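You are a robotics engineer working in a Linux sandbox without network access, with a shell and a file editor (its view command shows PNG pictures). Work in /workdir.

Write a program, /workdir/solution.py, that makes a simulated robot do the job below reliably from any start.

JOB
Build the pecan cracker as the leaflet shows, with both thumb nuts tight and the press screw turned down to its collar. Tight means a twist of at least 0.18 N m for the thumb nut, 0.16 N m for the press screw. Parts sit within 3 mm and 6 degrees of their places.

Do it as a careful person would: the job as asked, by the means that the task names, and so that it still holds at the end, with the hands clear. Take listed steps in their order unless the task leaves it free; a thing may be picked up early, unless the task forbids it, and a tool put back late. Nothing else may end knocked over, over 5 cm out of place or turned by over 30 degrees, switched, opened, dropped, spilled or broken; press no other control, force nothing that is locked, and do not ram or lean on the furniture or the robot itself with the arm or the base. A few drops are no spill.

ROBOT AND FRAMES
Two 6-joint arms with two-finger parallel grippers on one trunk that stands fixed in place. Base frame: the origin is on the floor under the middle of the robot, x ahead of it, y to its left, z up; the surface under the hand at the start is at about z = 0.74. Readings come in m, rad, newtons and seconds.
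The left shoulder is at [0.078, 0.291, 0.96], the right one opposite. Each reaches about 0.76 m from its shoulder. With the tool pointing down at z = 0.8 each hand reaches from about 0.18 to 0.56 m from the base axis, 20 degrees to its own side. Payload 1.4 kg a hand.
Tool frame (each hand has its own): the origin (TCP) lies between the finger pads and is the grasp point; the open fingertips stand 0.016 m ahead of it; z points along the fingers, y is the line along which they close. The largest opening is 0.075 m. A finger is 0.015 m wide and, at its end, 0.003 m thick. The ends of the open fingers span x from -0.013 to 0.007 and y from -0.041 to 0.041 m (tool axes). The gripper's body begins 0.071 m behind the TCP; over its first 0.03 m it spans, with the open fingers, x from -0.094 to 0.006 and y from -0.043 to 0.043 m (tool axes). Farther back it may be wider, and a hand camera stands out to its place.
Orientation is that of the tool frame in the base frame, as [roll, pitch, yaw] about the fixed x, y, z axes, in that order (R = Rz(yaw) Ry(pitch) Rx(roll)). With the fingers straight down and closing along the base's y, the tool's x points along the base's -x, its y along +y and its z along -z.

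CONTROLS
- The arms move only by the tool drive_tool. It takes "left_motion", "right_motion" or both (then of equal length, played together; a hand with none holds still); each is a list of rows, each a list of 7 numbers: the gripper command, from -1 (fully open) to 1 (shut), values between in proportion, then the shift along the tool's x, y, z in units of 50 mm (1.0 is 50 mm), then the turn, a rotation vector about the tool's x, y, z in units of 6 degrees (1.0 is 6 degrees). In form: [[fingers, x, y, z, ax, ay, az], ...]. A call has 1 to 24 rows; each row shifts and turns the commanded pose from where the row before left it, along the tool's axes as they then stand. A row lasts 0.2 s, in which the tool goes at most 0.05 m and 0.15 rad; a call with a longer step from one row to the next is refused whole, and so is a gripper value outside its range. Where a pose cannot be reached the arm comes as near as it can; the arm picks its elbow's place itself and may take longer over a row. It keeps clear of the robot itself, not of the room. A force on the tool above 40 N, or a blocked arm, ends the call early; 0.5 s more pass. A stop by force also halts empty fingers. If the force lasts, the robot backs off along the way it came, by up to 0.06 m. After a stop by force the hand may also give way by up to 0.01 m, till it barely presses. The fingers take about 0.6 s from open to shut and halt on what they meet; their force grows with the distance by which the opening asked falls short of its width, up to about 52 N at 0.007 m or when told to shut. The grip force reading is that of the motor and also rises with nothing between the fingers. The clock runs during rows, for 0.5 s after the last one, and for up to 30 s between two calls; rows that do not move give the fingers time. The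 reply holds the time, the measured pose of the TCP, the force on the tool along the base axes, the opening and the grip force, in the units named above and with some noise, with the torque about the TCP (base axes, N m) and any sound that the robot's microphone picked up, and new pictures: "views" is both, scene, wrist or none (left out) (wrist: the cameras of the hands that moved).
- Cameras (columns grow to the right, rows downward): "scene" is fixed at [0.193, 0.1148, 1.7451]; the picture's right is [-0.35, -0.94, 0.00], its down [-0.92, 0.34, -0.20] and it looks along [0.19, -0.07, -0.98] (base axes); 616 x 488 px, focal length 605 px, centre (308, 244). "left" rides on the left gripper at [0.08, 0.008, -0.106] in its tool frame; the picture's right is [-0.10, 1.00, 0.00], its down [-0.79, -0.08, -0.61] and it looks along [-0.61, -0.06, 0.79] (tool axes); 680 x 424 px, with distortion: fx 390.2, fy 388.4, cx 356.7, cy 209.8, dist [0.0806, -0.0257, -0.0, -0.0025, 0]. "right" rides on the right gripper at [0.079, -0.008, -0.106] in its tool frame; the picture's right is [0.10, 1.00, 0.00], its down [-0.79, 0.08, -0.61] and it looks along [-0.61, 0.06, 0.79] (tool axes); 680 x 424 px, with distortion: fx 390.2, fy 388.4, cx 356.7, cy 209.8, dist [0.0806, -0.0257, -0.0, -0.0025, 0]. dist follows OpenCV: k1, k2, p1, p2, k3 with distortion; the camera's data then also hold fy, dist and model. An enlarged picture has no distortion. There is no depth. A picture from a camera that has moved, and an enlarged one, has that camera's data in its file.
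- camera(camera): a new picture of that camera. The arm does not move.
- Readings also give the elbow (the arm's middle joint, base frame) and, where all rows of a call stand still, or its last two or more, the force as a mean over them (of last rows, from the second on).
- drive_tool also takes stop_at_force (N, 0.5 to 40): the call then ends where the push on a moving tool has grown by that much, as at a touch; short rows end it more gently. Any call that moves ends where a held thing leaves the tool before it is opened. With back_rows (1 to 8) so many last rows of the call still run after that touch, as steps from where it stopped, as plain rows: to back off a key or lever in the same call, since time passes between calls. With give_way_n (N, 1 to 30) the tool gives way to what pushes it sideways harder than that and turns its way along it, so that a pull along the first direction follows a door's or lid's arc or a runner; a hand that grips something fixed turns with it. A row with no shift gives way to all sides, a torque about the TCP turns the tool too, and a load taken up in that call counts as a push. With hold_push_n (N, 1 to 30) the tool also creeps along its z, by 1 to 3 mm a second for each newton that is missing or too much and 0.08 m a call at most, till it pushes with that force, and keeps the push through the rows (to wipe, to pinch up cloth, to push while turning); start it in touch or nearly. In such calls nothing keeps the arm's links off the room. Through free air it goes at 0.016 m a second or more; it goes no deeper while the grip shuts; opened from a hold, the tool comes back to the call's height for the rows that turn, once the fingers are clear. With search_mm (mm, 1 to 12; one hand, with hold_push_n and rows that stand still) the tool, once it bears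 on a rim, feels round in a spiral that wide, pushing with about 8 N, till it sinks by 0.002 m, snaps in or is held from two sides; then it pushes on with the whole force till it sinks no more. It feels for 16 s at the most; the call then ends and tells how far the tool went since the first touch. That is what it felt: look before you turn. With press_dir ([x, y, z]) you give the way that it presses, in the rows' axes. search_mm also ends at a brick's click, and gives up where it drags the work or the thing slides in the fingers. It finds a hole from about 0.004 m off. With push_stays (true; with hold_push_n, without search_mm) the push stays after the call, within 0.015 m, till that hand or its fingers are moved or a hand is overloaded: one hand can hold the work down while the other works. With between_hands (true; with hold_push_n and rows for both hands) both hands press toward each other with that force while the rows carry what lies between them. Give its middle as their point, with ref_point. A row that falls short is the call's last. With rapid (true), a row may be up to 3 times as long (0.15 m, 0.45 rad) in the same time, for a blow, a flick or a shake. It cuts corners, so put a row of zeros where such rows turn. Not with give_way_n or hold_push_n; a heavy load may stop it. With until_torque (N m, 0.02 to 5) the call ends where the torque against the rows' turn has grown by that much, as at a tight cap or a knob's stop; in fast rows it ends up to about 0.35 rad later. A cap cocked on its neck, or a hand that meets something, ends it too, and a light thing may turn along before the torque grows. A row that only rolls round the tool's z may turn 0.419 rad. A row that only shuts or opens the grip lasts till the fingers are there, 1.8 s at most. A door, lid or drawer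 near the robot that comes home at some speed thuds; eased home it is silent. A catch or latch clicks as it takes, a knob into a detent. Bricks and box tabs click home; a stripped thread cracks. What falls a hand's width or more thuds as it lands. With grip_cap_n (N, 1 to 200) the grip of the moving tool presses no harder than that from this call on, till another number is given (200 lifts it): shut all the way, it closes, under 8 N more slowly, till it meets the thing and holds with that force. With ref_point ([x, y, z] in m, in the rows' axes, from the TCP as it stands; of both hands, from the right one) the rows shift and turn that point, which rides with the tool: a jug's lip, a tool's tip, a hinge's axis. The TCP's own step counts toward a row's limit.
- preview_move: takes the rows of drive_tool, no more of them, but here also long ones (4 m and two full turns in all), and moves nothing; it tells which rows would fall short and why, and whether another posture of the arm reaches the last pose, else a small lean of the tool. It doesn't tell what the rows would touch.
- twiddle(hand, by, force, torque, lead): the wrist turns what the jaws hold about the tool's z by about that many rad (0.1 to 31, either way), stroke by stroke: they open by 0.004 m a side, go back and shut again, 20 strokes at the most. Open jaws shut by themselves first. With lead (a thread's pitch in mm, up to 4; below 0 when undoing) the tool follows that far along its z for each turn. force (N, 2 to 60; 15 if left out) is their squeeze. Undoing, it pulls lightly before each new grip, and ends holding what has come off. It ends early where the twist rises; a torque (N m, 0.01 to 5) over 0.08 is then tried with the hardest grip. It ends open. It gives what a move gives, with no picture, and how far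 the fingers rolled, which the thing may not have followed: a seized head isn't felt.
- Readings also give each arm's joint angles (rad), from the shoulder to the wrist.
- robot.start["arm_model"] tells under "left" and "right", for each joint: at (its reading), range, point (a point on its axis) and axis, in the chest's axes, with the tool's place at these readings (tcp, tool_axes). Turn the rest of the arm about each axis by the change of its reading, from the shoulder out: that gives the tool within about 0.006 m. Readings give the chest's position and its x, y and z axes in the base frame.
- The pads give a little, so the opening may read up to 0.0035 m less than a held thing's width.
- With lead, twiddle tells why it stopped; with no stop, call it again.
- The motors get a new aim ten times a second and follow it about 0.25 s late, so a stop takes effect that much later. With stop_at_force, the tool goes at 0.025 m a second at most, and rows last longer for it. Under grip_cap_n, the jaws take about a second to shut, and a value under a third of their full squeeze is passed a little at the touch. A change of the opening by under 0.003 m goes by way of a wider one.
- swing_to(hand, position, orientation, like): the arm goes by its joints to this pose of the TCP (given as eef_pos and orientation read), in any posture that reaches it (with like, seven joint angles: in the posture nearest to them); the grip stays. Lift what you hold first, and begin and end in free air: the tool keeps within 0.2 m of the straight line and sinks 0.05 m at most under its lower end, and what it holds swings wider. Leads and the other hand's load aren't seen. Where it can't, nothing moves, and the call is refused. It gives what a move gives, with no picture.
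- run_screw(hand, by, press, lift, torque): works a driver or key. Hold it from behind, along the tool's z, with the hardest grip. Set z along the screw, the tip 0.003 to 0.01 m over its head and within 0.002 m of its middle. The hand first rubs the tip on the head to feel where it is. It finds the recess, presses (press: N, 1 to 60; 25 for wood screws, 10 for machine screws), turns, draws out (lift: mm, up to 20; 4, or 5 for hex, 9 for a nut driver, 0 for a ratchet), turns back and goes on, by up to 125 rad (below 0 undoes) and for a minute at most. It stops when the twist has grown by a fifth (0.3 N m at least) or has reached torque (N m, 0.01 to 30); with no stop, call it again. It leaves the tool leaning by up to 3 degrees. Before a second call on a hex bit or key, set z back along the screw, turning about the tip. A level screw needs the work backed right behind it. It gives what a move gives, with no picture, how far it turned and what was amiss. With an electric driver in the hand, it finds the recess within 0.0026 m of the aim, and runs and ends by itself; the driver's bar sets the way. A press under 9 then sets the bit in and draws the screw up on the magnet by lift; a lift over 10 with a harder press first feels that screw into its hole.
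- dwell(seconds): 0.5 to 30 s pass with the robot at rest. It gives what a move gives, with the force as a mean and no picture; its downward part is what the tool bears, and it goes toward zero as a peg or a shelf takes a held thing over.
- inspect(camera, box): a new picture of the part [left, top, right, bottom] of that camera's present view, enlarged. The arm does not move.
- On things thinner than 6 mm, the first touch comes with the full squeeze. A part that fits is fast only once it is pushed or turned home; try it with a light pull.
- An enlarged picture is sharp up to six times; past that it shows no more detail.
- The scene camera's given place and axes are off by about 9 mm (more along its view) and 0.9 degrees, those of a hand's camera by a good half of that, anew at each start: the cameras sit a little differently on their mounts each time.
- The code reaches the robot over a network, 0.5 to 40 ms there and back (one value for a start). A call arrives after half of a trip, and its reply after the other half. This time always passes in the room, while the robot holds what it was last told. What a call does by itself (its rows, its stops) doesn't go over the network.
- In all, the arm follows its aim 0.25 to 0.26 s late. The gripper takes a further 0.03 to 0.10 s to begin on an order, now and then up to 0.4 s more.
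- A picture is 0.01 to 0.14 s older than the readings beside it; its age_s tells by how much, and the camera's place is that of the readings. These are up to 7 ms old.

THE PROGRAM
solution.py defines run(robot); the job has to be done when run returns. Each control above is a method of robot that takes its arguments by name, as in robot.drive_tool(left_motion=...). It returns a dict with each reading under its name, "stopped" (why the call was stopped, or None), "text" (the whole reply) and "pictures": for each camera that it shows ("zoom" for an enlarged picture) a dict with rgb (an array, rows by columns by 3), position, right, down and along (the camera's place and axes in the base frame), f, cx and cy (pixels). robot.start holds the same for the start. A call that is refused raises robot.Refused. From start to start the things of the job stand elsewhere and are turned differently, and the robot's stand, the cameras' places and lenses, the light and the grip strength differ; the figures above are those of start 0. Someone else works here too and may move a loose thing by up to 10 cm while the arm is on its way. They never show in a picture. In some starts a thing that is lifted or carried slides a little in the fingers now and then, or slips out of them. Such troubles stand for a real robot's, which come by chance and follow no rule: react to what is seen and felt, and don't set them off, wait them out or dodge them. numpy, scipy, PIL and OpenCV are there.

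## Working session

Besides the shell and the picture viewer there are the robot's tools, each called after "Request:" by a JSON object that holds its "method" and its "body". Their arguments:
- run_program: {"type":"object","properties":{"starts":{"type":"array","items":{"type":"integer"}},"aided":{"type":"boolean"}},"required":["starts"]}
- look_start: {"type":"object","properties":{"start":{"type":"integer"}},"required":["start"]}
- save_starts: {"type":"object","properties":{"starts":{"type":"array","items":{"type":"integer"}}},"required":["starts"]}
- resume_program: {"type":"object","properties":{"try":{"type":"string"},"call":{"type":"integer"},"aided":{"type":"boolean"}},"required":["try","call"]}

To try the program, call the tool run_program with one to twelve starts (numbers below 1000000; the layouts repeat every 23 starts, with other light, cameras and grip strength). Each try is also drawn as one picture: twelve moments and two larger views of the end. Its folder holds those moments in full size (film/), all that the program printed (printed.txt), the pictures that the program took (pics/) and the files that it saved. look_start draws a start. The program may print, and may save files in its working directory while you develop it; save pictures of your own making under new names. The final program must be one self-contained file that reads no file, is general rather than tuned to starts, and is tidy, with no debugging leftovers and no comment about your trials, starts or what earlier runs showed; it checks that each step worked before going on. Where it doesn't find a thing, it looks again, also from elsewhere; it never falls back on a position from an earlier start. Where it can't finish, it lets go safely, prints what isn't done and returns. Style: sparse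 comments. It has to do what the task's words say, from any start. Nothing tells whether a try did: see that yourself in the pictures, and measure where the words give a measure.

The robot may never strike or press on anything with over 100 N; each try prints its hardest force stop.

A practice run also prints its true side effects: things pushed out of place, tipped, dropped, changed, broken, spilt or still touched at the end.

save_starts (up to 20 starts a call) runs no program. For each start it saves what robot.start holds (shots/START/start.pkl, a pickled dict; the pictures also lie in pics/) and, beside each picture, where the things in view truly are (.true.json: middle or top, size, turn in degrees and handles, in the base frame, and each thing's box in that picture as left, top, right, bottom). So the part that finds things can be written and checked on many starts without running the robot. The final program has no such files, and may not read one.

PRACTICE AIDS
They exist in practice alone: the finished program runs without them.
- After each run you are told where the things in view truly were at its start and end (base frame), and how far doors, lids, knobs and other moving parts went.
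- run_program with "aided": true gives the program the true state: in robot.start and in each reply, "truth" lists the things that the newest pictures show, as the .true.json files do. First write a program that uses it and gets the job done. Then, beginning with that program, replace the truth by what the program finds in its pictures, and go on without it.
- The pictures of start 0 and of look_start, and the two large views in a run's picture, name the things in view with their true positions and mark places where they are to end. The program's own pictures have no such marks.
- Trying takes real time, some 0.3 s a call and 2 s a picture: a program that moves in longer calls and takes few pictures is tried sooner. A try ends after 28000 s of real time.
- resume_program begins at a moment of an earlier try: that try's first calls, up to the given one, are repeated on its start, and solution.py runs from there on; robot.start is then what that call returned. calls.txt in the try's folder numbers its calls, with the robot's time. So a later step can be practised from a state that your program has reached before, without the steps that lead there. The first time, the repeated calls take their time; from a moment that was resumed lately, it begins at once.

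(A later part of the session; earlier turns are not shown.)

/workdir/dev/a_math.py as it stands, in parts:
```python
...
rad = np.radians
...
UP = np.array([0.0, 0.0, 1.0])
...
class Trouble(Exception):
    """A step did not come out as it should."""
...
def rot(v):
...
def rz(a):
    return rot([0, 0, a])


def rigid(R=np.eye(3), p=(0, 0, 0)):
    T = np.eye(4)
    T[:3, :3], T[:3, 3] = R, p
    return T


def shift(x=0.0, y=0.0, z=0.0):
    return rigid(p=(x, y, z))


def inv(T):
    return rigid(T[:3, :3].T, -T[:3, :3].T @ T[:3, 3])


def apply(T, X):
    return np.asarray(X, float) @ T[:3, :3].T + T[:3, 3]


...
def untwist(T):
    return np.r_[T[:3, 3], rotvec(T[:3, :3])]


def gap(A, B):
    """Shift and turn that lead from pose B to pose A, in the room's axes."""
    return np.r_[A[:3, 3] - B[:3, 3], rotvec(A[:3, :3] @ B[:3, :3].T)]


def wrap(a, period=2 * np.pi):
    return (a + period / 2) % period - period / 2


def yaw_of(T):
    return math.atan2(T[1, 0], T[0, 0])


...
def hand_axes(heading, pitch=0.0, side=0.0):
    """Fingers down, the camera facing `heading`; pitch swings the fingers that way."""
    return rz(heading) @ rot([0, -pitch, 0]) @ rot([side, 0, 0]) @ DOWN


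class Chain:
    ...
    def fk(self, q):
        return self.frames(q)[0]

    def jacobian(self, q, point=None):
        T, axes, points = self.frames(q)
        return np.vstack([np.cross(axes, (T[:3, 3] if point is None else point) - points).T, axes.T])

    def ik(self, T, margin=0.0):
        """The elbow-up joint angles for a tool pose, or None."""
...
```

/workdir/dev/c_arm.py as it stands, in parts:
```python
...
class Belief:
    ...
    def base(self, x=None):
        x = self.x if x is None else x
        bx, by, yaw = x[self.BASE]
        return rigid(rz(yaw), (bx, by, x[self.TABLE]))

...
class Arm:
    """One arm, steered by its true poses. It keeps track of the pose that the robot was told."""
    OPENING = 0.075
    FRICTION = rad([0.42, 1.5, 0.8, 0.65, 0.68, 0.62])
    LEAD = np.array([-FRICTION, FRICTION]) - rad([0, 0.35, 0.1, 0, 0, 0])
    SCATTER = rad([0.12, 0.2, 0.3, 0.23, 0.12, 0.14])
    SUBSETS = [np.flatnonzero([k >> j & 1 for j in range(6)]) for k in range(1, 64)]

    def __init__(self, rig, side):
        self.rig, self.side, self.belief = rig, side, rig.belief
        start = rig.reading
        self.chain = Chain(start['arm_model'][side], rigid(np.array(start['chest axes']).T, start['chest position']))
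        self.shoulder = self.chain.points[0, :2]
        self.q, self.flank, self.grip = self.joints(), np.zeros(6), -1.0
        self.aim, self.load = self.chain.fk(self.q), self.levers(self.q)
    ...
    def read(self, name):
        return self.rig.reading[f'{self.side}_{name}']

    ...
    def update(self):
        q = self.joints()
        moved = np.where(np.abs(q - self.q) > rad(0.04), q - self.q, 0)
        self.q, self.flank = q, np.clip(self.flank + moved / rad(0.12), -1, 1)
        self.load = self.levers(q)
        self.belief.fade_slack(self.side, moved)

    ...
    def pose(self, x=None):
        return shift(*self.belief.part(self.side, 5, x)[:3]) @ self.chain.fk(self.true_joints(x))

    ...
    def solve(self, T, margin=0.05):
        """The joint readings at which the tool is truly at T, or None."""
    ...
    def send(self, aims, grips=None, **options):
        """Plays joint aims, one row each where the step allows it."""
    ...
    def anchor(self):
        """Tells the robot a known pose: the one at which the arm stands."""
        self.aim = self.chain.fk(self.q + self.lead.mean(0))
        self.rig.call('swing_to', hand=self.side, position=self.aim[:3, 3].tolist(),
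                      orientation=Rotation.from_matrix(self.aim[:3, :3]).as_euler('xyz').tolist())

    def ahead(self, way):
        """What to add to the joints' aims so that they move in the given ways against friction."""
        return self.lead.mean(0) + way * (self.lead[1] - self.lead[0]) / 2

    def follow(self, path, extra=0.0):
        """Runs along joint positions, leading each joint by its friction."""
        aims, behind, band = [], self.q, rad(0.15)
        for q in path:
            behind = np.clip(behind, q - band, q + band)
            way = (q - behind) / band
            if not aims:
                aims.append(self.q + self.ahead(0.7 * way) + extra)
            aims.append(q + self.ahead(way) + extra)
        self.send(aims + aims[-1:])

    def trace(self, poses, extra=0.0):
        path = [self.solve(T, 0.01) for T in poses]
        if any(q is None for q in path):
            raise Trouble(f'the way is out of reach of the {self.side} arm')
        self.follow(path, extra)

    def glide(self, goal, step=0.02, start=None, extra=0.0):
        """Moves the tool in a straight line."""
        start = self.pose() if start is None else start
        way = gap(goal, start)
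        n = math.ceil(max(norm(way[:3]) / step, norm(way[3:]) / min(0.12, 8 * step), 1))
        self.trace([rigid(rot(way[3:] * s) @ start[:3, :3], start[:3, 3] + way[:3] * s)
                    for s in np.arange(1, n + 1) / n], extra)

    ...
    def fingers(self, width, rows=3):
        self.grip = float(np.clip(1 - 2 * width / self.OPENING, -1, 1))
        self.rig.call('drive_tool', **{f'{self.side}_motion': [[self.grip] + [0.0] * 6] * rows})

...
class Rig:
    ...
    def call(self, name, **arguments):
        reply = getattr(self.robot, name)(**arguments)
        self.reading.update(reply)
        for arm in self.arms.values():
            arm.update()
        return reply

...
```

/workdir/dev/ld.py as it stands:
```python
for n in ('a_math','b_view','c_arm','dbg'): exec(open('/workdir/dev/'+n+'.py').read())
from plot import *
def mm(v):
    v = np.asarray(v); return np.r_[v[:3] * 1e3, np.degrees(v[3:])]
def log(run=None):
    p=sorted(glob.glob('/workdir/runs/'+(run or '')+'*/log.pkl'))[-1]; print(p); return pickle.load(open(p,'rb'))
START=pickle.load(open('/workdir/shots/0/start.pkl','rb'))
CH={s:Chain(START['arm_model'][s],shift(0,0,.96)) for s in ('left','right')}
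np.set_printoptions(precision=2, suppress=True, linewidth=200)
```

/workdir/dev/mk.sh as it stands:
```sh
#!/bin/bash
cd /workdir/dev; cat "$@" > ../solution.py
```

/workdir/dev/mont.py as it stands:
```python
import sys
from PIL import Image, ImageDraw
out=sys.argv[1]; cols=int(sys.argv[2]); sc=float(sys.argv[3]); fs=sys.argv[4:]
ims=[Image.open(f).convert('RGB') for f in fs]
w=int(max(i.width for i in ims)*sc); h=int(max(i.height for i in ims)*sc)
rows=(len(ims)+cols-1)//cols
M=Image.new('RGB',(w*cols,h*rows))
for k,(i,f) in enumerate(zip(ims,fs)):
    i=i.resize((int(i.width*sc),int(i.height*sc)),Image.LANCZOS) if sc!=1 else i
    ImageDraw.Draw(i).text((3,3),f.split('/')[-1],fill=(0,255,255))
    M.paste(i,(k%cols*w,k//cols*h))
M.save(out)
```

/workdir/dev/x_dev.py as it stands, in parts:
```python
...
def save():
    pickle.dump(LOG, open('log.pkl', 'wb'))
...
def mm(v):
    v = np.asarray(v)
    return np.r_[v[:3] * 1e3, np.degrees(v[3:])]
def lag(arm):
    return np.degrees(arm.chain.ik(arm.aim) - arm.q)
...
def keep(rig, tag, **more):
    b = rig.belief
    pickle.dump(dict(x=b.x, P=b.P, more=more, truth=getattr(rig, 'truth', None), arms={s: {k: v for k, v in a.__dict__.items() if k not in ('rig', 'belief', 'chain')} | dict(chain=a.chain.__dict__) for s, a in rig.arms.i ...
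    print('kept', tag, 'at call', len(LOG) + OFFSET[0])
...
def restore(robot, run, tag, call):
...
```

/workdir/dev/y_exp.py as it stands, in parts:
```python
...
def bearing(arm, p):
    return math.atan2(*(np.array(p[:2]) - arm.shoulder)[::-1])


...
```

```bash
cd /workdir/dev; cat > e11.py <<'E'

def rel(rig, arm, H):
    return mm(untwist(inv(rig.belief.base()) @ arm.pose() @ H))


def spun(T, pivot, by):
    return shift(*pivot) @ rigid(rz(by)) @ shift(*-pivot) @ T


def stroke(arm, T, pivot, by, extra=0., step=.14):
    n = math.ceil(abs(by) / step)
    arm.trace([spun(T, pivot, by * s) for s in np.arange(1, n + 1) / n], extra)


def tell(rig):
    rig.call('camera', camera='right'); print('   ', [(t['centre'], t['yaw'], t['tilt'], t['foot_top_z']) for t in rig.reading['truth'] if ('nut' in t['name'] or 'base' in t['name']) and t['centre'][2] > .76])


def run(robot):
    try:
        rig, m = restore(robot, '014', 'nut', 114); arm = rig.arms['right']; b = rig.belief; H = m['H']
        print(rel(rig, arm, H), np.degrees(arm.q))
        P = apply(b.base(), [m['sx'] * .06, 0, 0]); az = bearing(arm, P)
        def at(head, z):
            return rigid(hand_axes(az + head), P + z * UP) @ shift(*-H[:3, 3])
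        head = wrap(yaw_of(arm.pose()) + np.pi - az); print('head', head); z = .1132
        for k in range(11):
            end = -1.5
            for part in (1, 2):
                to = head + (end - head) * part / 2; fr = head + (end - head) * (part - 1) / 2
                stroke(arm, at(fr, z), P, to - fr, rad([0, 2.5 if k == 0 else 0, 0, 0, 0, 0]))
                print(k, rel(rig, arm, H), 'lag', lag(arm), arm.read('contact_force'), arm.read('torque'), round(np.degrees(arm.q[5])))
                if lag(arm)[5] > 4: break
            z -= .00125 * (head - end) / 6.28; z = max(z, .1065)
            if lag(arm)[5] > 4: break
            if k == 7: keep(rig, 'near', H=H, sx=m['sx'], z=z)
            arm.fingers(.037, 3)
            stroke(arm, at(end, z), P, 1.5 - end); head = 1.5
            print(' back', rel(rig, arm, H), round(np.degrees(arm.q[5]))); tell(rig)
            arm.fingers(0, 3)
        tell(rig)
    finally:
        save()
E
./mk.sh a_math.py b_view.py c_arm.py x_dev.py y_exp.py e11.py
```

```text
(no output)
```

Request:
{"method": "resume_program", "body": {"try": "014_start3", "call": 114, "aided": true}}

```text
start 3: the program crashed; ended at 216 s after 15 calls; force stops 0; side effects: none; picture: runs/017_start3/film.png
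truly, at the start (base frame, m): cracker base middle [0.376, -0.011, 0.798], turned -49.0 degrees; anvil cup middle [0.201, 0.083, 0.753], turned 128.0 degrees; cracker bridge middle [0.443, 0.168, 0.752], turned -139.0 degrees; thumb nut middle [0.526, -0.187, 0.748], turned -115.0 degrees; thumb nut middle [0.205, -0.056, 0.748], turned 88.0 degrees; press screw middle [0.217, -0.194, 0.777], turned 120.0 degrees; oak block middle [0.405, -0.24, 0.76], turned -90.0 degrees; cracker leaflet middle [0.639, 0.132, 0.873], turned -87.0 degrees
truly, at the end (base frame, m): cracker base middle [0.376, -0.011, 0.798], turned -49.0 degrees; anvil cup middle [0.201, 0.083, 0.753], turned 128.0 degrees; cracker bridge middle [0.376, -0.011, 0.843], turned -49.0 degrees; thumb nut middle [0.205, -0.056, 0.748], turned 88.0 degrees; press screw middle [0.217, -0.194, 0.777], turned 120.0 degrees; oak block middle [0.405, -0.24, 0.76], turned -90.0 degrees; cracker leaflet middle [0.639, 0.132, 0.873], turned -87.0 degrees; berry sprig middle [0.488, 0.656, 0.786], turned -90.0 degrees; square dish middle [0.705, -0.255, 0.754], turned -90.0 degrees; whole pecan middle [0.735, -0.229, 0.754], turned -3.0 degrees
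[ 59.79  -0.   113.21  -0.23  -0.21 -24.46] [ 39.84  42.77  69.76  66.86  89.4  -63.55]
head 1.1756847945221
0 [  59.29   -1.53  115.5    -0.81   -1.27 -100.22] lag [-0.45  1.64  1.92 -1.36  0.55  1.24] [2.3, 2.0, 7.8] [0.06, -0.09, 0.09] 7
0 [  57.99    1.75  116.05   -2.63    0.06 -176.92] lag [-0.05  0.23  1.9  -1.25  0.49  1.57] [4.8, 4.1, 6.5] [-0.07, -0.08, 0.12] 78
 back [ 62.    -1.84 113.9   -0.02  -0.83  -6.75] -81
    [([0.376, -0.011, 0.798], -49.0, 0, [0.74, 0.857])]
1 [ 59.85  -1.7  112.01  -0.54  -0.46 -91.12] lag [-0.21  1.72 -1.8   1.04 -0.38  1.29] [-7.2, -5.5, -1.3] [-0.04, -0.06, 0.02] -2
1 [  59.78   -1.32  113.41   -0.65   -0.23 -177.02] lag [-0.29 -1.55  0.42 -0.38  0.52  1.26] [7.2, 5.0, 0.1] [0.02, 0.04, 0.07] 78
 back [ 61.19  -1.5  112.73   0.07  -0.7   -6.65] -81
    [([0.376, -0.011, 0.798], -49.0, 0, [0.74, 0.857])]
2 [ 59.34  -2.33 110.54  -0.69  -0.66 -91.05] lag [-0.29  1.59 -1.8   0.95  0.17  1.28] [-8.8, -6.2, -0.3] [0.02, -0.07, 0.01] -2
Traceback (most recent call last):
  File "solution.py", line 1011, in run
    stroke(arm, at(fr, z), P, to - fr, rad([0, 2.5 if k == 0 else 0, 0, 0, 0, 0]))
    ~~~~~~^^^^^^^^^^^^^^^^^^^^^^^^^^^^^^^^^^^^^^^^^^^^^^^^^^^^^^^^^^^^^^^^^^^^^^^^
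  File "solution.py", line 992, in stroke
    arm.trace([spun(T, pivot, by * s) for s in np.arange(1, n + 1) / n], extra)
    ~~~~~~~~~^^^^^^^^^^^^^^^^^^^^^^^^^^^^^^^^^^^^^^^^^^^^^^^^^^^^^^^^^^^^^^^^^^
  File "solution.py", line 691, in trace
    self.follow(path, extra)
    ~~~~~~~~~~~^^^^^^^^^^^^^
  File "solution.py", line 685, in follow
    self.send(aims + aims[-1:])
    ~~~~~~~~~^^^^^^^^^^^^^^^^^^
  File "solution.py", line 664, in send
    raise Trouble(f"the {self.side} arm did not get there: {reply['stopped'] or 'out of reach'}")
<run_path>.Trouble: the right arm did not get there: stopped in row 13 (right hand): the held thing left the tool; the commanded pose is now the measured one
```

```bash
cd /workdir; cut -c1-200 runs/017_start3/printed.txt
```

```text
[ 59.79  -0.   113.21  -0.23  -0.21 -24.46] [ 39.84  42.77  69.76  66.86  89.4  -63.55]
head 1.1756847945221
0 [  59.29   -1.53  115.5    -0.81   -1.27 -100.22] lag [-0.45  1.64  1.92 -1.36  0.55  1.24] [2.3, 2.0, 7.8] [0.06, -0.09, 0.09] 7
0 [  57.99    1.75  116.05   -2.63    0.06 -176.92] lag [-0.05  0.23  1.9  -1.25  0.49  1.57] [4.8, 4.1, 6.5] [-0.07, -0.08, 0.12] 78
 back [ 62.    -1.84 113.9   -0.02  -0.83  -6.75] -81
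    [([0.376, -0.011, 0.798], -49.0, 0, [0.74, 0.857])]
1 [ 59.85  -1.7  112.01  -0.54  -0.46 -91.12] lag [-0.21  1.72 -1.8   1.04 -0.38  1.29] [-7.2, -5.5, -1.3] [-0.04, -0.06, 0.02] -2
1 [  59.78   -1.32  113.41   -0.65   -0.23 -177.02] lag [-0.29 -1.55  0.42 -0.38  0.52  1.26] [7.2, 5.0, 0.1] [0.02, 0.04, 0.07] 78
 back [ 61.19  -1.5  112.73   0.07  -0.7   -6.65] -81
    [([0.376, -0.011, 0.798], -49.0, 0, [0.74, 0.857])]
2 [ 59.34  -2.33 110.54  -0.69  -0.66 -91.05] lag [-0.29  1.59 -1.8   0.95  0.17  1.28] [-8.8, -6.2, -0.3] [0.02, -0.07, 0.01] -2
Traceback (most recent call last):
  File "solution.py", line 1011, in run
    stroke(arm, at(fr, z), P, to - fr, rad([0, 2.5 if k == 0 else 0, 0, 0, 0, 0]))
    ~~~~~~^^^^^^^^^^^^^^^^^^^^^^^^^^^^^^^^^^^^^^^^^^^^^^^^^^^^^^^^^^^^^^^^^^^^^^^^
  File "solution.py", line 992, in stroke
    arm.trace([spun(T, pivot, by * s) for s in np.arange(1, n + 1) / n], extra)
    ~~~~~~~~~^^^^^^^^^^^^^^^^^^^^^^^^^^^^^^^^^^^^^^^^^^^^^^^^^^^^^^^^^^^^^^^^^^
  File "solution.py", line 691, in trace
    self.follow(path, extra)
    ~~~~~~~~~~~^^^^^^^^^^^^^
  File "solution.py", line 685, in follow
    self.send(aims + aims[-1:])
    ~~~~~~~~~^^^^^^^^^^^^^^^^^^
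  File "solution.py", line 664, in send
    raise Trouble(f"the {self.side} arm did not get there: {reply['stopped'] or 'out of reach'}")
<run_path>.Trouble: the right arm did not get there: stopped in row 13 (right hand): the held thing left the tool; the commanded pose is now the measured one
```

View /workdir/runs/017_start3/film.png

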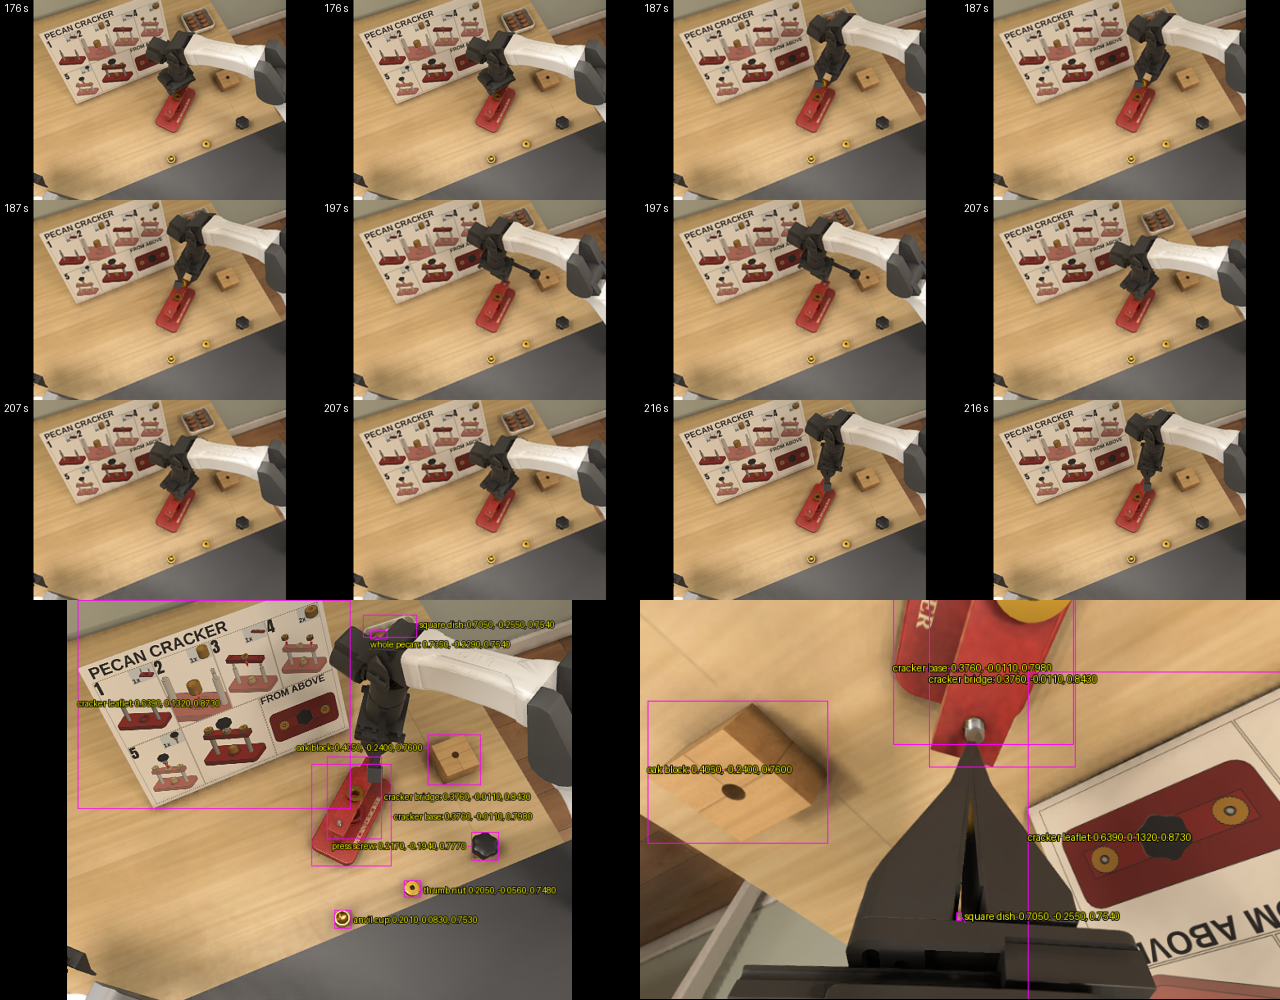

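```bash
cd /workdir/runs/017_start3; ls pics film; python3 ../../dev/mont.py /tmp/m.png 2 1 $(ls pics/*right.png | tail -2); cd ../../dev; python3 - <<'E'
exec(open('ld.py').read())
for e in log('017'): print(e['name'], e['r']['clock'], e['r']['right_gripper_width'], e['r']['right_gripper_force'], e['r']['stopped'])
E
```

```text
film:
00_176s.png
01_176s.png
02_187s.png
03_187s.png
04_187s.png
05_197s.png
06_197s.png
07_207s.png
08_207s.png
09_207s.png
10_216s.png
11_216s.png

pics:
147_right.json
147_right.png
155_right.json
155_right.png
/workdir/runs/017_start3/log.pkl
drive_tool 181.3 0.0262 53.5 None
drive_tool 184.5 0.0262 52.9 None
drive_tool 186.9 0.0372 0.0 None
drive_tool 192.3 0.0372 0.1 None
camera 192.3 0.0372 0.1 None
drive_tool 193.8 0.0 38.5 None
drive_tool 196.9 0.0 38.6 None
drive_tool 200.3 0.0 38.4 None
drive_tool 202.0 0.0369 0.1 None
drive_tool 207.4 0.0369 0.1 None
camera 207.4 0.0369 0.1 None
drive_tool 208.8 0.0068 53.3 None
drive_tool 212.0 0.0067 53.4 None
drive_tool 215.1 0.0001 40.6 stopped in row 13 (right hand): the held thing left the tool; the commanded pose is now the measured one
swing_to 215.9 0.0001 41.3 None
```

View /tmp/m.png

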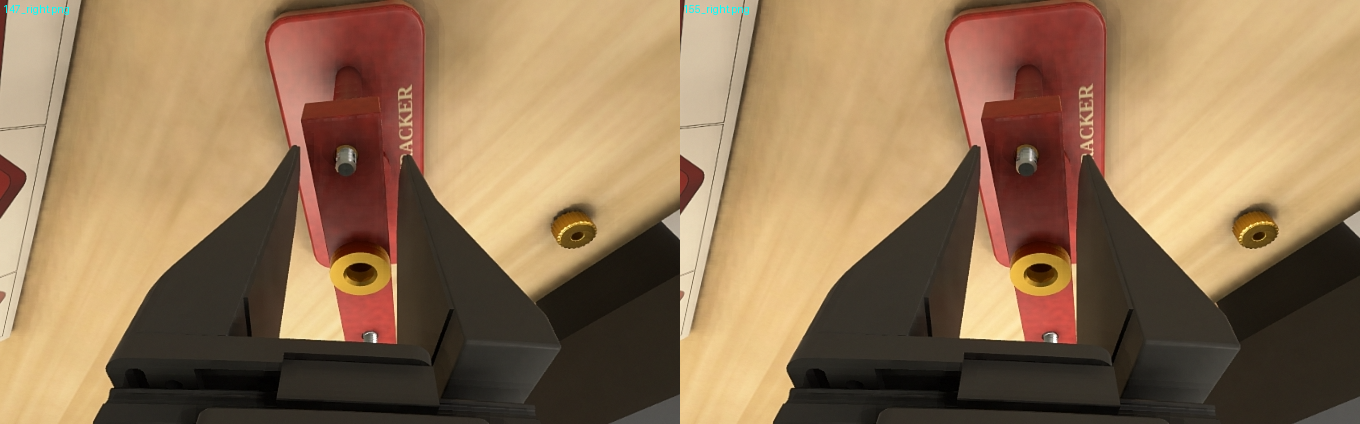

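```bash
cd /workdir/dev; cat > t23.py <<'E'
exec(open('ld.py').read())
import io,contextlib
for s in ('left','right'):
    D=[]
    for run in ('010','011','012','013','014'):
        with contextlib.redirect_stdout(io.StringIO()): L=log(run)
        for i,e in enumerate(L[:-1]):
            if e['name']=='drive_tool' and s+'_motion' in e['kw'] and not e['r']['stopped'] and e['r'][s+'_gripper_force']<10 and 'reach' not in e['r']['text']:
                q=e['arms'][s]['q']; aim=CH[s].ik(L[i+1]['arms'][s]['aim'])
                if aim is None or np.abs(aim-q).max()>rad(4): continue
                D.append((CH[s].jacobian(q),aim-q,np.r_[e['r'][s+'_contact_force'],e['r'][s+'_torque']]))
    print(s,len(D),'sd',np.std([d[2] for d in D],0))
    for name,f,sl in (('F pinv',lambda J:np.linalg.pinv(J[:3].T),slice(0,3)),('F 3',lambda J:np.c_[np.linalg.inv(J[:3,:3].T),np.zeros((3,3))],slice(0,3)),('F full',lambda J:np.linalg.inv(J.T)[:3],slice(0,3)),
       ('T pinv',lambda J:np.linalg.pinv(J[3:].T),slice(3,6)),('T 3',lambda J:np.c_[np.zeros((3,3)),np.linalg.inv(J[3:,3:].T)],slice(3,6)),('T full',lambda J:np.linalg.inv(J.T)[3:],slice(3,6))):
        X=np.vstack([np.c_[f(J)*l,f(J)] for J,l,w in D]); y=np.concatenate([w[sl] for J,l,w in D])
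        c=np.linalg.lstsq(X,y,rcond=None)[0]; print(name,c,'res',np.std((y-X@c).reshape(-1,3),0))
E
python3 t23.py | grep -v workdir
```

```text
left 118 sd [4.58 3.71 2.91 0.07 0.07 0.05]
F pinv [ -38.76  -33.27 -167.81  -29.19   -0.1   -20.94   -0.49   -0.5     0.49   -0.56   -0.63    1.43] res [2.62 2.24 1.7 ]
F 3 [-34.43 -26.92 -46.02  -0.    -0.     0.    -0.01  -0.31  -0.1    0.     0.     0.  ] res [2.19 1.88 3.32]
F full [-31.56 -35.39 -23.16  -9.33  26.29  -3.67  -1.74  -0.73  -0.6   -0.58  -0.34   1.73] res [1.72 1.38 1.37]
T pinv [ 0.3  -0.51  3.08 -5.11 -4.66 -7.    0.01  0.    0.    0.    0.01 -0.  ] res [0.05 0.04 0.03]
T 3 [ 0.   -0.    0.   -2.31 -4.59 -3.69  0.    0.   -0.   -0.    0.01 -0.  ] res [0.05 0.04 0.03]
T full [ 2.07 -0.05 -0.65 -1.06 -4.41 -3.31 -0.07 -0.01  0.01  0.02  0.04 -0.01] res [0.05 0.04 0.03]
right 71 sd [4.96 3.75 1.84 0.07 0.05 0.06]
F pinv [ -38.19  -24.06 -169.26   -8.76   -3.5   -21.72   -0.23    0.34   -0.28    0.39   -0.49    0.16] res [2.12 1.25 1.18]
F 3 [-31.7    3.92 -67.17  -0.    -0.     0.     0.03   0.05   0.06   0.     0.     0.  ] res [2.39 1.4  2.14]
F full [-35.9  -38.78 -18.44   4.79  -7.23   0.53  -0.57   0.04  -0.03   0.11  -0.23   0.67] res [1.49 1.06 0.98]
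T pinv [  2.8   -0.73  -1.88 -11.13  -4.41  -7.23   0.04   0.     0.     0.     0.     0.04] res [0.03 0.03 0.02]
T 3 [ 0.    0.   -0.   -3.33 -4.53 -3.64 -0.    0.   -0.    0.01  0.   -0.  ] res [0.03 0.03 0.02]
T full [-4.71 -0.75  0.68 -2.45 -3.41 -3.2   0.04 -0.04 -0.02  0.01 -0.01  0.  ] res [0.03 0.03 0.02]
```

```bash
cd /workdir/dev; python3 - <<'E'
s=open('c_arm.py').read()
s=s.replace("    SUBSETS =","    STIFFNESS = np.array([80, 80, 80, 10, 10, 10])\n    SUBSETS =")
old=s[s.index("    def follow"):s.index("    def glide")]
new='''    def follow(self, path, press=0.0):
        """Runs along joint positions, leading each joint by its friction and by the press that is wanted."""
        aims, behind, band = [], self.q, rad(0.15)
        for q in path:
            behind = np.clip(behind, q - band, q + band)
            way, bend = (q - behind) / band, -press * self.chain.jacobian(q)[2] / self.STIFFNESS
            if not aims:
                aims.append(self.q + self.ahead(0.7 * way) + bend)
            aims.append(q + self.ahead(way) + bend)
        self.send(aims + aims[-1:])

    def trace(self, poses, press=0.0):
        path = [self.solve(T, 0.01) for T in poses]
        if any(q is None for q in path):
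            raise Trouble(f'the way is out of reach of the {self.side} arm')
        self.follow(path, press)

'''
s=s.replace(old,new).replace("start=None, extra=0.0)","start=None, press=0.0)").replace("/ n], extra)","/ n], press)")
open('c_arm.py','w').write(s)
s=open('e11.py').read()
s=s.replace("rad([0, 2.5 if k == 0 else 0, 0, 0, 0, 0])","4. if k == 0 else 0.").replace("for part in (1, 2):","for part in (1, 2, 3):").replace("part / 2;","part / 3;").replace("(part - 1) / 2","(part - 1) / 3").replace("            arm.fingers(0, 3)\n","            arm.fingers(0, 3)\n            if arm.width < .02: break\n").replace("if k == 7","if k == 8").replace("range(11)","range(15)")
open('e11.py','w').write(s)
E
./mk.sh a_math.py b_view.py c_arm.py x_dev.py y_exp.py e11.py
```

```text
(no output)
```

Request:
{"method": "resume_program", "body": {"try": "014_start3", "call": 114, "aided": true}}

```text
start 3: the program ran to its end; ended at 395 s after 101 calls; force stops 0; side effects: cracker nut is still touched; picture: runs/018_start3/film.png
truly, at the start (base frame, m): cracker base middle [0.376, -0.011, 0.798], turned -49.0 degrees; anvil cup middle [0.201, 0.083, 0.753], turned 128.0 degrees; cracker bridge middle [0.443, 0.168, 0.752], turned -139.0 degrees; thumb nut middle [0.526, -0.187, 0.748], turned -115.0 degrees; thumb nut middle [0.205, -0.056, 0.748], turned 88.0 degrees; press screw middle [0.217, -0.194, 0.777], turned 120.0 degrees; oak block middle [0.405, -0.24, 0.76], turned -90.0 degrees; cracker leaflet middle [0.639, 0.132, 0.873], turned -87.0 degrees
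truly, at the end (base frame, m): cracker base middle [0.376, -0.011, 0.798], turned -49.0 degrees; anvil cup middle [0.201, 0.083, 0.753], turned 128.0 degrees; cracker bridge middle [0.376, -0.012, 0.843], turned -49.0 degrees; thumb nut middle [0.416, -0.056, 0.855], turned -175.0 degrees; thumb nut middle [0.205, -0.056, 0.748], turned 88.0 degrees; press screw middle [0.217, -0.194, 0.777], turned 120.0 degrees; oak block middle [0.405, -0.24, 0.76], turned -90.0 degrees; cracker leaflet middle [0.639, 0.132, 0.873], turned -87.0 degrees; whole pecan middle [0.668, -0.229, 0.755], turned -4.0 degrees; whole pecan middle [0.689, -0.231, 0.754], turned 2.0 degrees; whole pecan middle [0.674, -0.28, 0.754], turned 177.0 degrees; whole pecan middle [0.712, -0.231, 0.754], turned 3.0 degrees; berry sprig middle [0.488, 0.656, 0.786], turned -90.0 degrees; square dish middle [0.705, -0.255, 0.754], turned -90.0 degrees; whole pecan middle [0.698, -0.281, 0.754], turned 177.0 degrees; whole pecan middle [0.735, -0.229, 0.754], turned -3.0 degrees
[0.849, 0.866])]
9 [ 61.75  -6.06 105.98  -0.8   -1.06 -62.52] lag [-0.06  2.05 -2.8   1.04  0.02  1.39] [-6.0, -5.7, 0.7] [-0.15, 0.22, 0.08] -28
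9 [  56.26   -5.03  106.52   -1.56   -0.81 -119.53] lag [-0.46 -1.41 -0.59 -0.44 -0.12  1.28] [6.6, 6.4, 1.2] [-0.09, -0.2, 0.12] 24
9 [  54.33   -0.05  106.12   -1.48    0.54 -176.69] lag [-0.76 -1.41 -0.51  0.78  1.3   1.1 ] [7.3, 8.4, 0.6] [-0.44, 0.3, 0.11] 78
 back [ 65.95  -3.42 107.43   0.16  -0.76  -6.47] -82
    [([0.376, -0.011, 0.798], -49.0, 0, [0.74, 0.857]), ([0.416, -0.056, 0.857], 25.0, 0, [0.849, 0.866])]
10 [ 62.31  -6.72 105.75  -0.87  -0.99 -62.24] lag [ 0.03  2.22 -3.02  1.05 -0.6   1.76] [-6.2, -3.0, 0.0] [-0.29, 0.08, 0.08] -28
10 [  56.42   -5.61  106.44   -1.32   -0.7  -119.81] lag [-0.44 -0.96 -1.24 -0.05  0.83  1.02] [6.9, 7.0, 1.0] [-0.31, 0.11, 0.12] 24
10 [  53.67    0.02  106.     -2.08    0.55 -176.43] lag [-0.68 -1.52 -0.28  0.58  1.72  1.43] [6.9, 8.8, 0.9] [-0.37, 0.29, 0.07] 78
 back [ 65.56  -2.9  106.7    0.22  -0.54  -6.45] -82
    [([0.376, -0.011, 0.798], -49.0, 0, [0.74, 0.857]), ([0.416, -0.056, 0.857], -144.0, 0, [0.848, 0.865])]
11 [ 61.9   -6.89 105.11  -0.98  -0.99 -62.47] lag [ 0.02  2.14 -2.9   0.92 -0.41  1.52] [-8.8, -4.8, 0.2] [-0.18, -0.16, 0.14] -28
11 [  56.5    -5.4   105.73   -1.61   -0.9  -119.29] lag [-0.45 -1.44 -0.45 -0.64  0.72  1.53] [6.8, 6.5, -0.1] [-0.1, -0.19, 0.12] 24
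11 [  54.01    0.01  105.2    -1.6     0.45 -176.24] lag [-0.78 -1.55 -0.21  0.55  1.4   1.53] [7.6, 7.7, -0.5] [-0.38, 0.05, 0.08] 78
 back [ 66.15  -3.52 107.06   0.05  -0.49  -6.79] -81
    [([0.376, -0.011, 0.798], -49.0, 0, [0.74, 0.857]), ([0.416, -0.056, 0.856], 49.0, 0, [0.848, 0.864])]
12 [ 62.54  -6.97 105.18  -0.78  -1.32 -62.33] lag [-0.06  2.2  -2.97  0.96  0.31  1.58] [-9.0, -4.5, 0.0] [-0.11, -0.01, 0.1] -28
12 [  56.13   -5.69  105.73   -1.7    -0.75 -119.62] lag [-0.4  -1.24 -0.77 -0.46  0.    1.24] [6.3, 7.1, 0.4] [-0.18, -0.2, 0.11] 24
12 [  53.76   -0.06  105.48   -2.38    0.52 -176.82] lag [-0.59 -1.49 -0.3   0.51  1.9   1.14] [6.3, 7.2, 0.2] [-0.37, 0.38, 0.06] 78
 back [ 66.04  -3.21 108.19   0.38  -0.48  -6.67] -82
    [([0.376, -0.011, 0.798], -49.0, 0, [0.74, 0.857]), ([0.416, -0.056, 0.855], -122.0, 0, [0.847, 0.864])]
13 [ 62.67  -6.86 106.01  -1.06  -1.06 -59.53] lag [-0.15  2.31 -2.96  0.7  -0.6   4.29] [-5.9, -3.8, 0.4] [-0.08, 0.01, 0.58] -31
    [([0.376, -0.011, 0.798], -49.0, 0, [0.74, 0.857]), ([0.416, -0.056, 0.855], -175.0, 0, [0.847, 0.864])]
```

```bash
cd /workdir; cut -c1-200 runs/018_start3/printed.txt | head -30
```

```text
[ 59.79  -0.   113.21  -0.23  -0.21 -24.46] [ 39.84  42.77  69.76  66.86  89.4  -63.55]
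head 1.1756847945221
0 [ 59.09  -0.43 115.55  -0.17  -0.62 -74.66] lag [-0.43  2.82 -0.34 -0.51  0.44  1.27] [-3.1, -2.0, 6.7] [0.07, 0.04, 0.09] -17
0 [  60.35    1.71  113.66   -0.13   -0.05 -125.53] lag [-0.33 -0.59  1.4  -0.85 -0.34  1.6 ] [6.5, 5.9, 4.1] [-0.04, -0.17, 0.12] 30
0 [  61.31   -0.03  113.69   -0.17    0.31 -177.33] lag [-0.22 -0.26  0.9  -0.   -0.19  1.01] [6.3, 2.8, 3.5] [-0.07, -0.01, 0.08] 79
 back [ 61.03  -1.82 113.81   0.1   -0.48  -6.79] -81
    [([0.376, -0.011, 0.798], -49.0, 0, [0.74, 0.857]), ([0.415, -0.057, 0.863], 116.0, 0, [0.854, 0.871])]
1 [ 60.37  -2.41 111.99  -0.25  -0.93 -62.16] lag [-0.34  1.83 -2.03  1.03  0.49  1.47] [-6.7, -3.4, 0.1] [-0.11, 0.37, 0.1] -28
1 [  58.41   -1.47  112.55   -0.82   -0.75 -119.65] lag [-0.43 -1.89  0.68 -0.79 -0.57  1.19] [7.5, 5.8, 1.1] [-0.1, 0.05, 0.08] 24
1 [  57.73    0.21  112.18   -0.86   -0.15 -177.  ] lag [-0.53 -1.85  0.62 -0.25  0.62  1.03] [8.6, 6.2, 0.6] [-0.32, 0.37, 0.15] 79
 back [ 62.13  -1.43 113.1    0.22  -0.61  -7.05] -81
    [([0.376, -0.011, 0.798], -49.0, 0, [0.74, 0.857]), ([0.415, -0.057, 0.862], -54.0, 0, [0.854, 0.87])]
2 [ 60.4   -3.5  111.03  -0.77  -0.89 -62.46] lag [-0.19  1.54 -1.65  0.5  -0.27  1.32] [-8.5, -6.2, -1.5] [0.11, -0.08, 0.08] -28
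2 [  57.87   -2.84  111.56   -1.17   -0.69 -119.46] lag [-0.38 -1.69  0.18 -0.64  0.27  1.42] [5.0, 5.2, 1.2] [0.02, -0.08, 0.06] 24
2 [  56.33    0.1   111.27   -1.25   -0.16 -176.02] lag [-0.62 -2.03  0.8  -0.31  0.94  1.92] [5.1, 5.1, -0.2] [0.19, -0.36, 0.08] 78
 back [ 61.46  -2.23 110.92   0.06  -0.53  -6.77] -81
    [([0.376, -0.011, 0.798], -49.0, 0, [0.74, 0.857]), ([0.415, -0.057, 0.861], 137.0, 0, [0.853, 0.87])]
3 [ 60.58  -3.08 109.32  -0.49  -0.96 -61.99] lag [-0.29  1.69 -2.15  1.06  0.52  1.69] [-8.3, -4.6, 0.2] [-0.07, 0.15, 0.1] -28
3 [  58.19   -2.    109.94   -0.98   -0.61 -119.53] lag [-0.39 -1.77  0.12 -0.35 -0.4   1.35] [7.1, 5.4, 1.0] [-0.05, -0.21, 0.09] 24
3 [  57.28    0.18  109.57   -1.1    -0.04 -176.64] lag [-0.52 -1.93  0.39  0.09  0.88  1.4 ] [6.5, 5.8, -1.0] [-0.06, 0.0, 0.11] 78
 back [ 63.35  -1.37 112.19   0.13  -0.82  -6.96] -81
    [([0.376, -0.011, 0.798], -49.0, 0, [0.74, 0.857]), ([0.415, -0.056, 0.861], -34.0, 0, [0.852, 0.869])]
4 [ 61.04  -4.25 110.4   -1.06  -1.06 -62.46] lag [-0.12  1.32 -1.19 -0.07 -0.57  1.39] [-9.4, -6.2, 0.9] [-0.06, -0.18, 0.13] -28
4 [  57.9    -3.93  111.     -1.45   -0.98 -119.54] lag [-0.34 -1.78  0.47 -1.09  0.9   1.39] [6.6, 4.9, 0.2] [0.01, 0.0, 0.09] 24
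4 [  56.06    0.11  110.67   -1.5     0.1  -176.52] lag [-0.56 -1.77  0.47 -0.12  1.29  1.48] [6.7, 6.8, 0.2] [-0.05, 0.03, 0.1] 78
 back [ 62.8   -1.95 110.73   0.06  -0.58  -6.68] -81
    [([0.376, -0.011, 0.798], -49.0, 0, [0.74, 0.857]), ([0.415, -0.056, 0.86], 155.0, 0, [0.852, 0.869])]
5 [ 60.98  -3.31 108.71  -0.67  -1.18 -62.03] lag [-0.28  1.43 -1.61  0.53  0.45  1.66] [-5.8, -4.1, 0.3] [-0.08, 0.32, 0.07] -28
5 [  57.62   -2.9   109.27   -1.34   -0.67 -119.72] lag [-0.34 -1.76  0.16 -0.63 -0.19  1.2 ] [8.7, 7.2, 0.2] [-0.15, 0.09, 0.07] 24
5 [  56.59    0.18  108.99   -1.37    0.23 -176.83] lag [-0.52 -1.7   0.12  0.26  1.09  1.22] [6.8, 7.0, 0.2] [-0.18, 0.14, 0.07] 78
```

```bash
cd /workdir/dev; cat > t24.py <<'E'
exec(open('ld.py').read())
L=log('018'); s='right'
for i,e in enumerate(L[:-1]):
    if e['name']=='camera':
        q=e['arms'][s]['q']; aim=e['arms'][s]['aim']
        print(i, np.degrees(q), np.degrees(CH[s].ik(aim)-q), e['r'][s+'_contact_force'], e['r']['right_eef_pos'], mm(gap(CH[s].fk(q),aim)))
print(L[-2]['r']['text'][-700:])
print([ (i,len(e['kw'].get('right_motion',[]))) for i,e in enumerate(L[:16])])
E
python3 t24.py
```

```text
/workdir/runs/018_start3/log.pkl
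5 [ 40.52  38.94  76.1   64.3   89.6  -80.82] [ 0.49 -1.44  0.29 -0.55 -0.52 -1.24] [5.0, 2.6, -0.4] [0.4137, -0.0532, 0.8754] [ 0.16 -6.53 -8.72 -1.48  0.98 -1.74]
12 [ 40.43  38.97  76.22  63.9   89.83 -80.65] [ 0.59 -1.44  0.26 -0.26 -0.12 -1.4 ] [7.1, 5.6, 0.5] [0.4152, -0.0537, 0.8748] [ 0.47 -5.67 -9.17 -1.01  1.05 -2.  ]
19 [ 40.48  39.01  76.66  63.59  89.64 -80.88] [ 0.53 -1.45 -0.09 -0.07 -0.41 -1.18] [6.0, 4.6, 0.6] [0.414, -0.0535, 0.8725] [  0.16  -6.5  -10.5   -1.34   0.98  -1.72]
26 [ 40.36  39.13  76.13  64.01  90.1  -80.82] [ 0.66 -1.54  0.52 -0.61  0.46 -1.24] [6.5, 5.7, 0.4] [0.4159, -0.0548, 0.8742] [-0.45 -4.95 -9.21 -0.68  1.56 -1.89]
33 [ 40.33  39.1   76.54  63.72  89.7  -81.12] [ 0.69 -1.48  0.21 -0.43 -0.51 -0.94] [6.0, 4.3, -0.2] [0.4149, -0.0545, 0.8724] [ 1.09 -7.62 -9.39 -1.48  0.99 -1.63]
41 [ 40.03  38.98  76.76  63.46  90.01 -81.44] [ 0.99 -1.33  0.07 -0.29  0.55 -0.62] [5.8, 4.6, 0.6] [0.4171, -0.0568, 0.8726] [ 0.7  -6.94 -9.65 -0.57  1.54 -1.59]
49 [ 40.21  39.18  76.71  63.37  89.71 -81.56] [ 0.81 -1.5   0.21 -0.32  0.23 -0.49] [6.8, 4.9, 1.1] [0.4161, -0.0548, 0.8711] [  0.85  -6.3  -10.04  -0.86   1.39  -1.29]
57 [ 40.03  38.96  77.22  63.18  90.11 -81.72] [ 0.99 -1.25 -0.22 -0.25  0.45 -0.34] [6.1, 5.4, -0.1] [0.4165, -0.0577, 0.8708] [  0.14  -7.81 -10.22  -0.76   1.6   -1.31]
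65 [ 40.03  39.    77.46  62.7   89.72 -81.45] [ 0.99 -1.25 -0.37  0.12 -0.27 -0.6 ] [6.7, 5.6, 0.6] [0.4162, -0.0565, 0.8692] [  1.91  -9.1  -10.39  -1.17   0.98  -1.6 ]
73 [ 39.99  38.79  77.89  62.49  90.04 -81.66] [ 1.02 -1.01 -0.71  0.2   0.51 -0.39] [6.8, 4.6, -0.4] [0.4163, -0.058, 0.8691] [ -0.08  -8.14 -10.71  -0.58   1.49  -1.4 ]
81 [ 39.95  38.89  77.84  62.49  89.82 -81.73] [ 1.07 -1.08 -0.58  0.08 -0.04 -0.32] [6.0, 4.6, 0.2] [0.4162, -0.0577, 0.8684] [  1.22  -9.55 -10.24  -1.04   1.18  -1.39]
89 [ 39.84  38.97  77.63  62.65  89.6  -81.5 ] [ 1.18 -1.15 -0.34 -0.11 -0.19 -0.56] [7.4, 4.4, 1.0] [0.4163, -0.0578, 0.8686] [  2.04 -10.47  -9.58  -1.17   1.11  -1.74]
97 [ 39.86  38.57  78.02  62.46  89.74 -81.6 ] [ 1.16 -0.75 -0.73  0.07  0.28 -0.45] [5.7, 3.8, -0.8] [0.4161, -0.0583, 0.8699] [ 0.69 -9.66 -8.75 -0.69  1.26 -1.6 ]
ntact_force: [-0.2, -0.1, -0.8]
left_torque: [0.05, 0.04, 0.03]
left_gripper_width: 0.0455
left_gripper_force: 0.0
left_joint angles: [-0.799, 0.01, 0.0, 1.92, 1.22, 1.571, 0.047]
left_elbow: [0.075, 0.3159, 1.2217]
right_eef_pos: [0.413, -0.0608, 0.8677]
right_orientation: [3.138, -0.002, -1.953]
right_contact_force: [-5.9, -3.8, 0.4]
right_torque: [-0.08, 0.01, 0.58]
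right_gripper_width: 0.0266
right_gripper_force: 53.2
right_joint angles: [0.648, 0.826, 0.0, 1.108, 1.211, 1.569, -0.541]
right_elbow: [0.2304, -0.1726, 1.1379]
right joints allow a turn about the tool's z of: [2.618, -1.571]
chest position: [0.0002, 0.0, 0.9601]
chest axes: [[1.0, 0.0, 0.0], [0.0, 1.0, 0.0], [0.0, 0.0, 1.0]]
[(0, 9), (1, 9), (2, 10), (3, 3), (4, 24), (5, 0), (6, 3), (7, 10), (8, 10), (9, 10), (10, 3), (11, 24), (12, 0), (13, 3), (14, 10), (15, 10)]
```

```bash
cd /workdir/dev; cat > t24.py <<'E'
exec(open('ld.py').read())
L=log('018'); s='right'
for name,f,sc in (('A',0,1),('B',1,1),('C',.5,1),('A scale',0,1.003)):
    T=L[0]['arms'][s]['aim'].copy(); out=[]
    for i,e in enumerate(L[:-1]):
        for r in e['kw'].get('right_motion',[]):
            v=np.array(r[4:])*rad(6)*sc; T=T@rigid(rot(v),rot(v*f)@np.array(r[1:4])*.05)
        if e['name']=='camera':
            out.append(mm(gap(CH[s].fk(e['arms'][s]['q']),T)))
    print(name); print(np.array(out)[[0,4,8,12]])
print(np.array(L[6]['kw']['right_motion'])); print(np.array(L[7]['kw']['right_motion']))
E
python3 t24.py
```

```text
/workdir/runs/018_start3/log.pkl
A
[[  0.16  -6.53  -8.72  -1.48   0.98  -1.74]
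 [  1.09  -7.62  -9.39  -1.48   0.99  -1.63]
 [  1.91  -9.1  -10.39  -1.17   0.98  -1.6 ]
 [  0.69  -9.66  -8.75  -0.69   1.26  -1.6 ]]
B
[[  2.92  -5.84  -9.19  -1.48   0.98  -1.74]
 [ 14.8    0.96 -13.36  -1.48   0.99  -1.63]
 [ 24.92   8.   -17.99  -1.17   0.98  -1.6 ]
 [ 32.65  16.67 -20.14  -0.69   1.26  -1.6 ]]
C
[[  1.54  -6.19  -8.96  -1.48   0.98  -1.74]
 [  7.89  -3.39 -11.38  -1.48   0.99  -1.63]
 [ 13.26  -0.67 -14.2   -1.17   0.98  -1.6 ]
 [ 16.4    3.32 -14.47  -0.69   1.26  -1.6 ]]
A scale
[[  0.11  -6.56  -8.72  -1.49   1.    -1.8 ]
 [  0.83  -7.78  -9.39  -1.5    1.02  -1.69]
 [  1.49  -9.36 -10.39  -1.18   1.01  -1.66]
 [  0.09 -10.04  -8.75  -0.7    1.3   -1.66]]
[[1. 0. 0. 0. 0. 0. 0.]
 [1. 0. 0. 0. 0. 0. 0.]
 [1. 0. 0. 0. 0. 0. 0.]]
[[ 1.    0.18  0.03  0.22 -0.26  0.23  0.27]
 [ 1.    0.03  0.01  0.07 -0.14  0.09  1.27]
 [ 1.    0.01 -0.   -0.    0.    0.    1.2 ]
 [ 1.    0.    0.    0.    0.    0.    1.19]
 [ 1.    0.    0.    0.    0.    0.    1.19]
 [ 1.    0.    0.    0.    0.    0.    1.19]
 [ 1.    0.    0.    0.    0.    0.    1.19]
 [ 1.    0.    0.    0.    0.    0.    1.19]
 [ 1.    0.   -0.    0.    0.    0.    1.19]
 [ 1.   -0.    0.   -0.   -0.   -0.   -0.  ]]
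```

```bash
cd /workdir/dev; tail -3 ../runs/018_start3/calls.txt; cat > e12.py <<'E'

def rel(rig, arm, H):
    return mm(untwist(inv(rig.belief.base()) @ arm.pose() @ H))


def tell(rig):
    rig.call('camera', camera='right'); print('   ', [(t['centre'], t['yaw'], t['tilt'], t['foot_top_z']) for t in rig.reading['truth'] if ('nut' in t['name'] or 'base' in t['name']) and t['centre'][2] > .76])


def run(robot):
    try:
        rig, m = restore(robot, '018', 'near', 215); arm = rig.arms['right']; b = rig.belief; H = m['H']
        arm.update(); arm.anchor()
        P = apply(b.base(), [m['sx'] * .06, 0, 0]); az = bearing(arm, P); z = .1065
        def at(head):
            return rigid(hand_axes(az + head), P + z * UP) @ shift(*-H[:3, 3])
        def stroke(a, c, step=.14):
            t = time.time(); c0 = rig.reading['clock']
            arm.trace([at(h) for h in np.linspace(a, c, math.ceil(abs(c - a) / step) + 1)[1:]])
            print(round(c, 2), rel(rig, arm, H), 'lag', lag(arm), arm.read('contact_force'), arm.read('torque'), arm.width, arm.read('gripper_force'), 'sound' in rig.reading['text'] and rig.reading['text'][-200:], round(time.time() - t, 1), round(rig.reading['clock'] - c0, 1))
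        arm.fingers(.037); stroke(.5, 1.5); h = 1.5
        for w in (.0255, .0245, .0235):
            arm.fingers(w); print('width', w, arm.width, arm.read('gripper_force'))
            for k in range(2):
                stroke(h, h - .25); h -= .25
            arm.fingers(.037); stroke(h, h + .1); h += .1
            tell(rig)
        arm.fingers(0)
        for k in range(14):
            stroke(h, h - .04); h -= .04
            if k % 5 == 4: tell(rig)
        tell(rig)
    finally:
        save()
E
./mk.sh a_math.py b_view.py c_arm.py x_dev.py y_exp.py e12.py
```

```text
213 392.0 s drive_tool
214 394.6 s drive_tool
215 394.6 s camera
```

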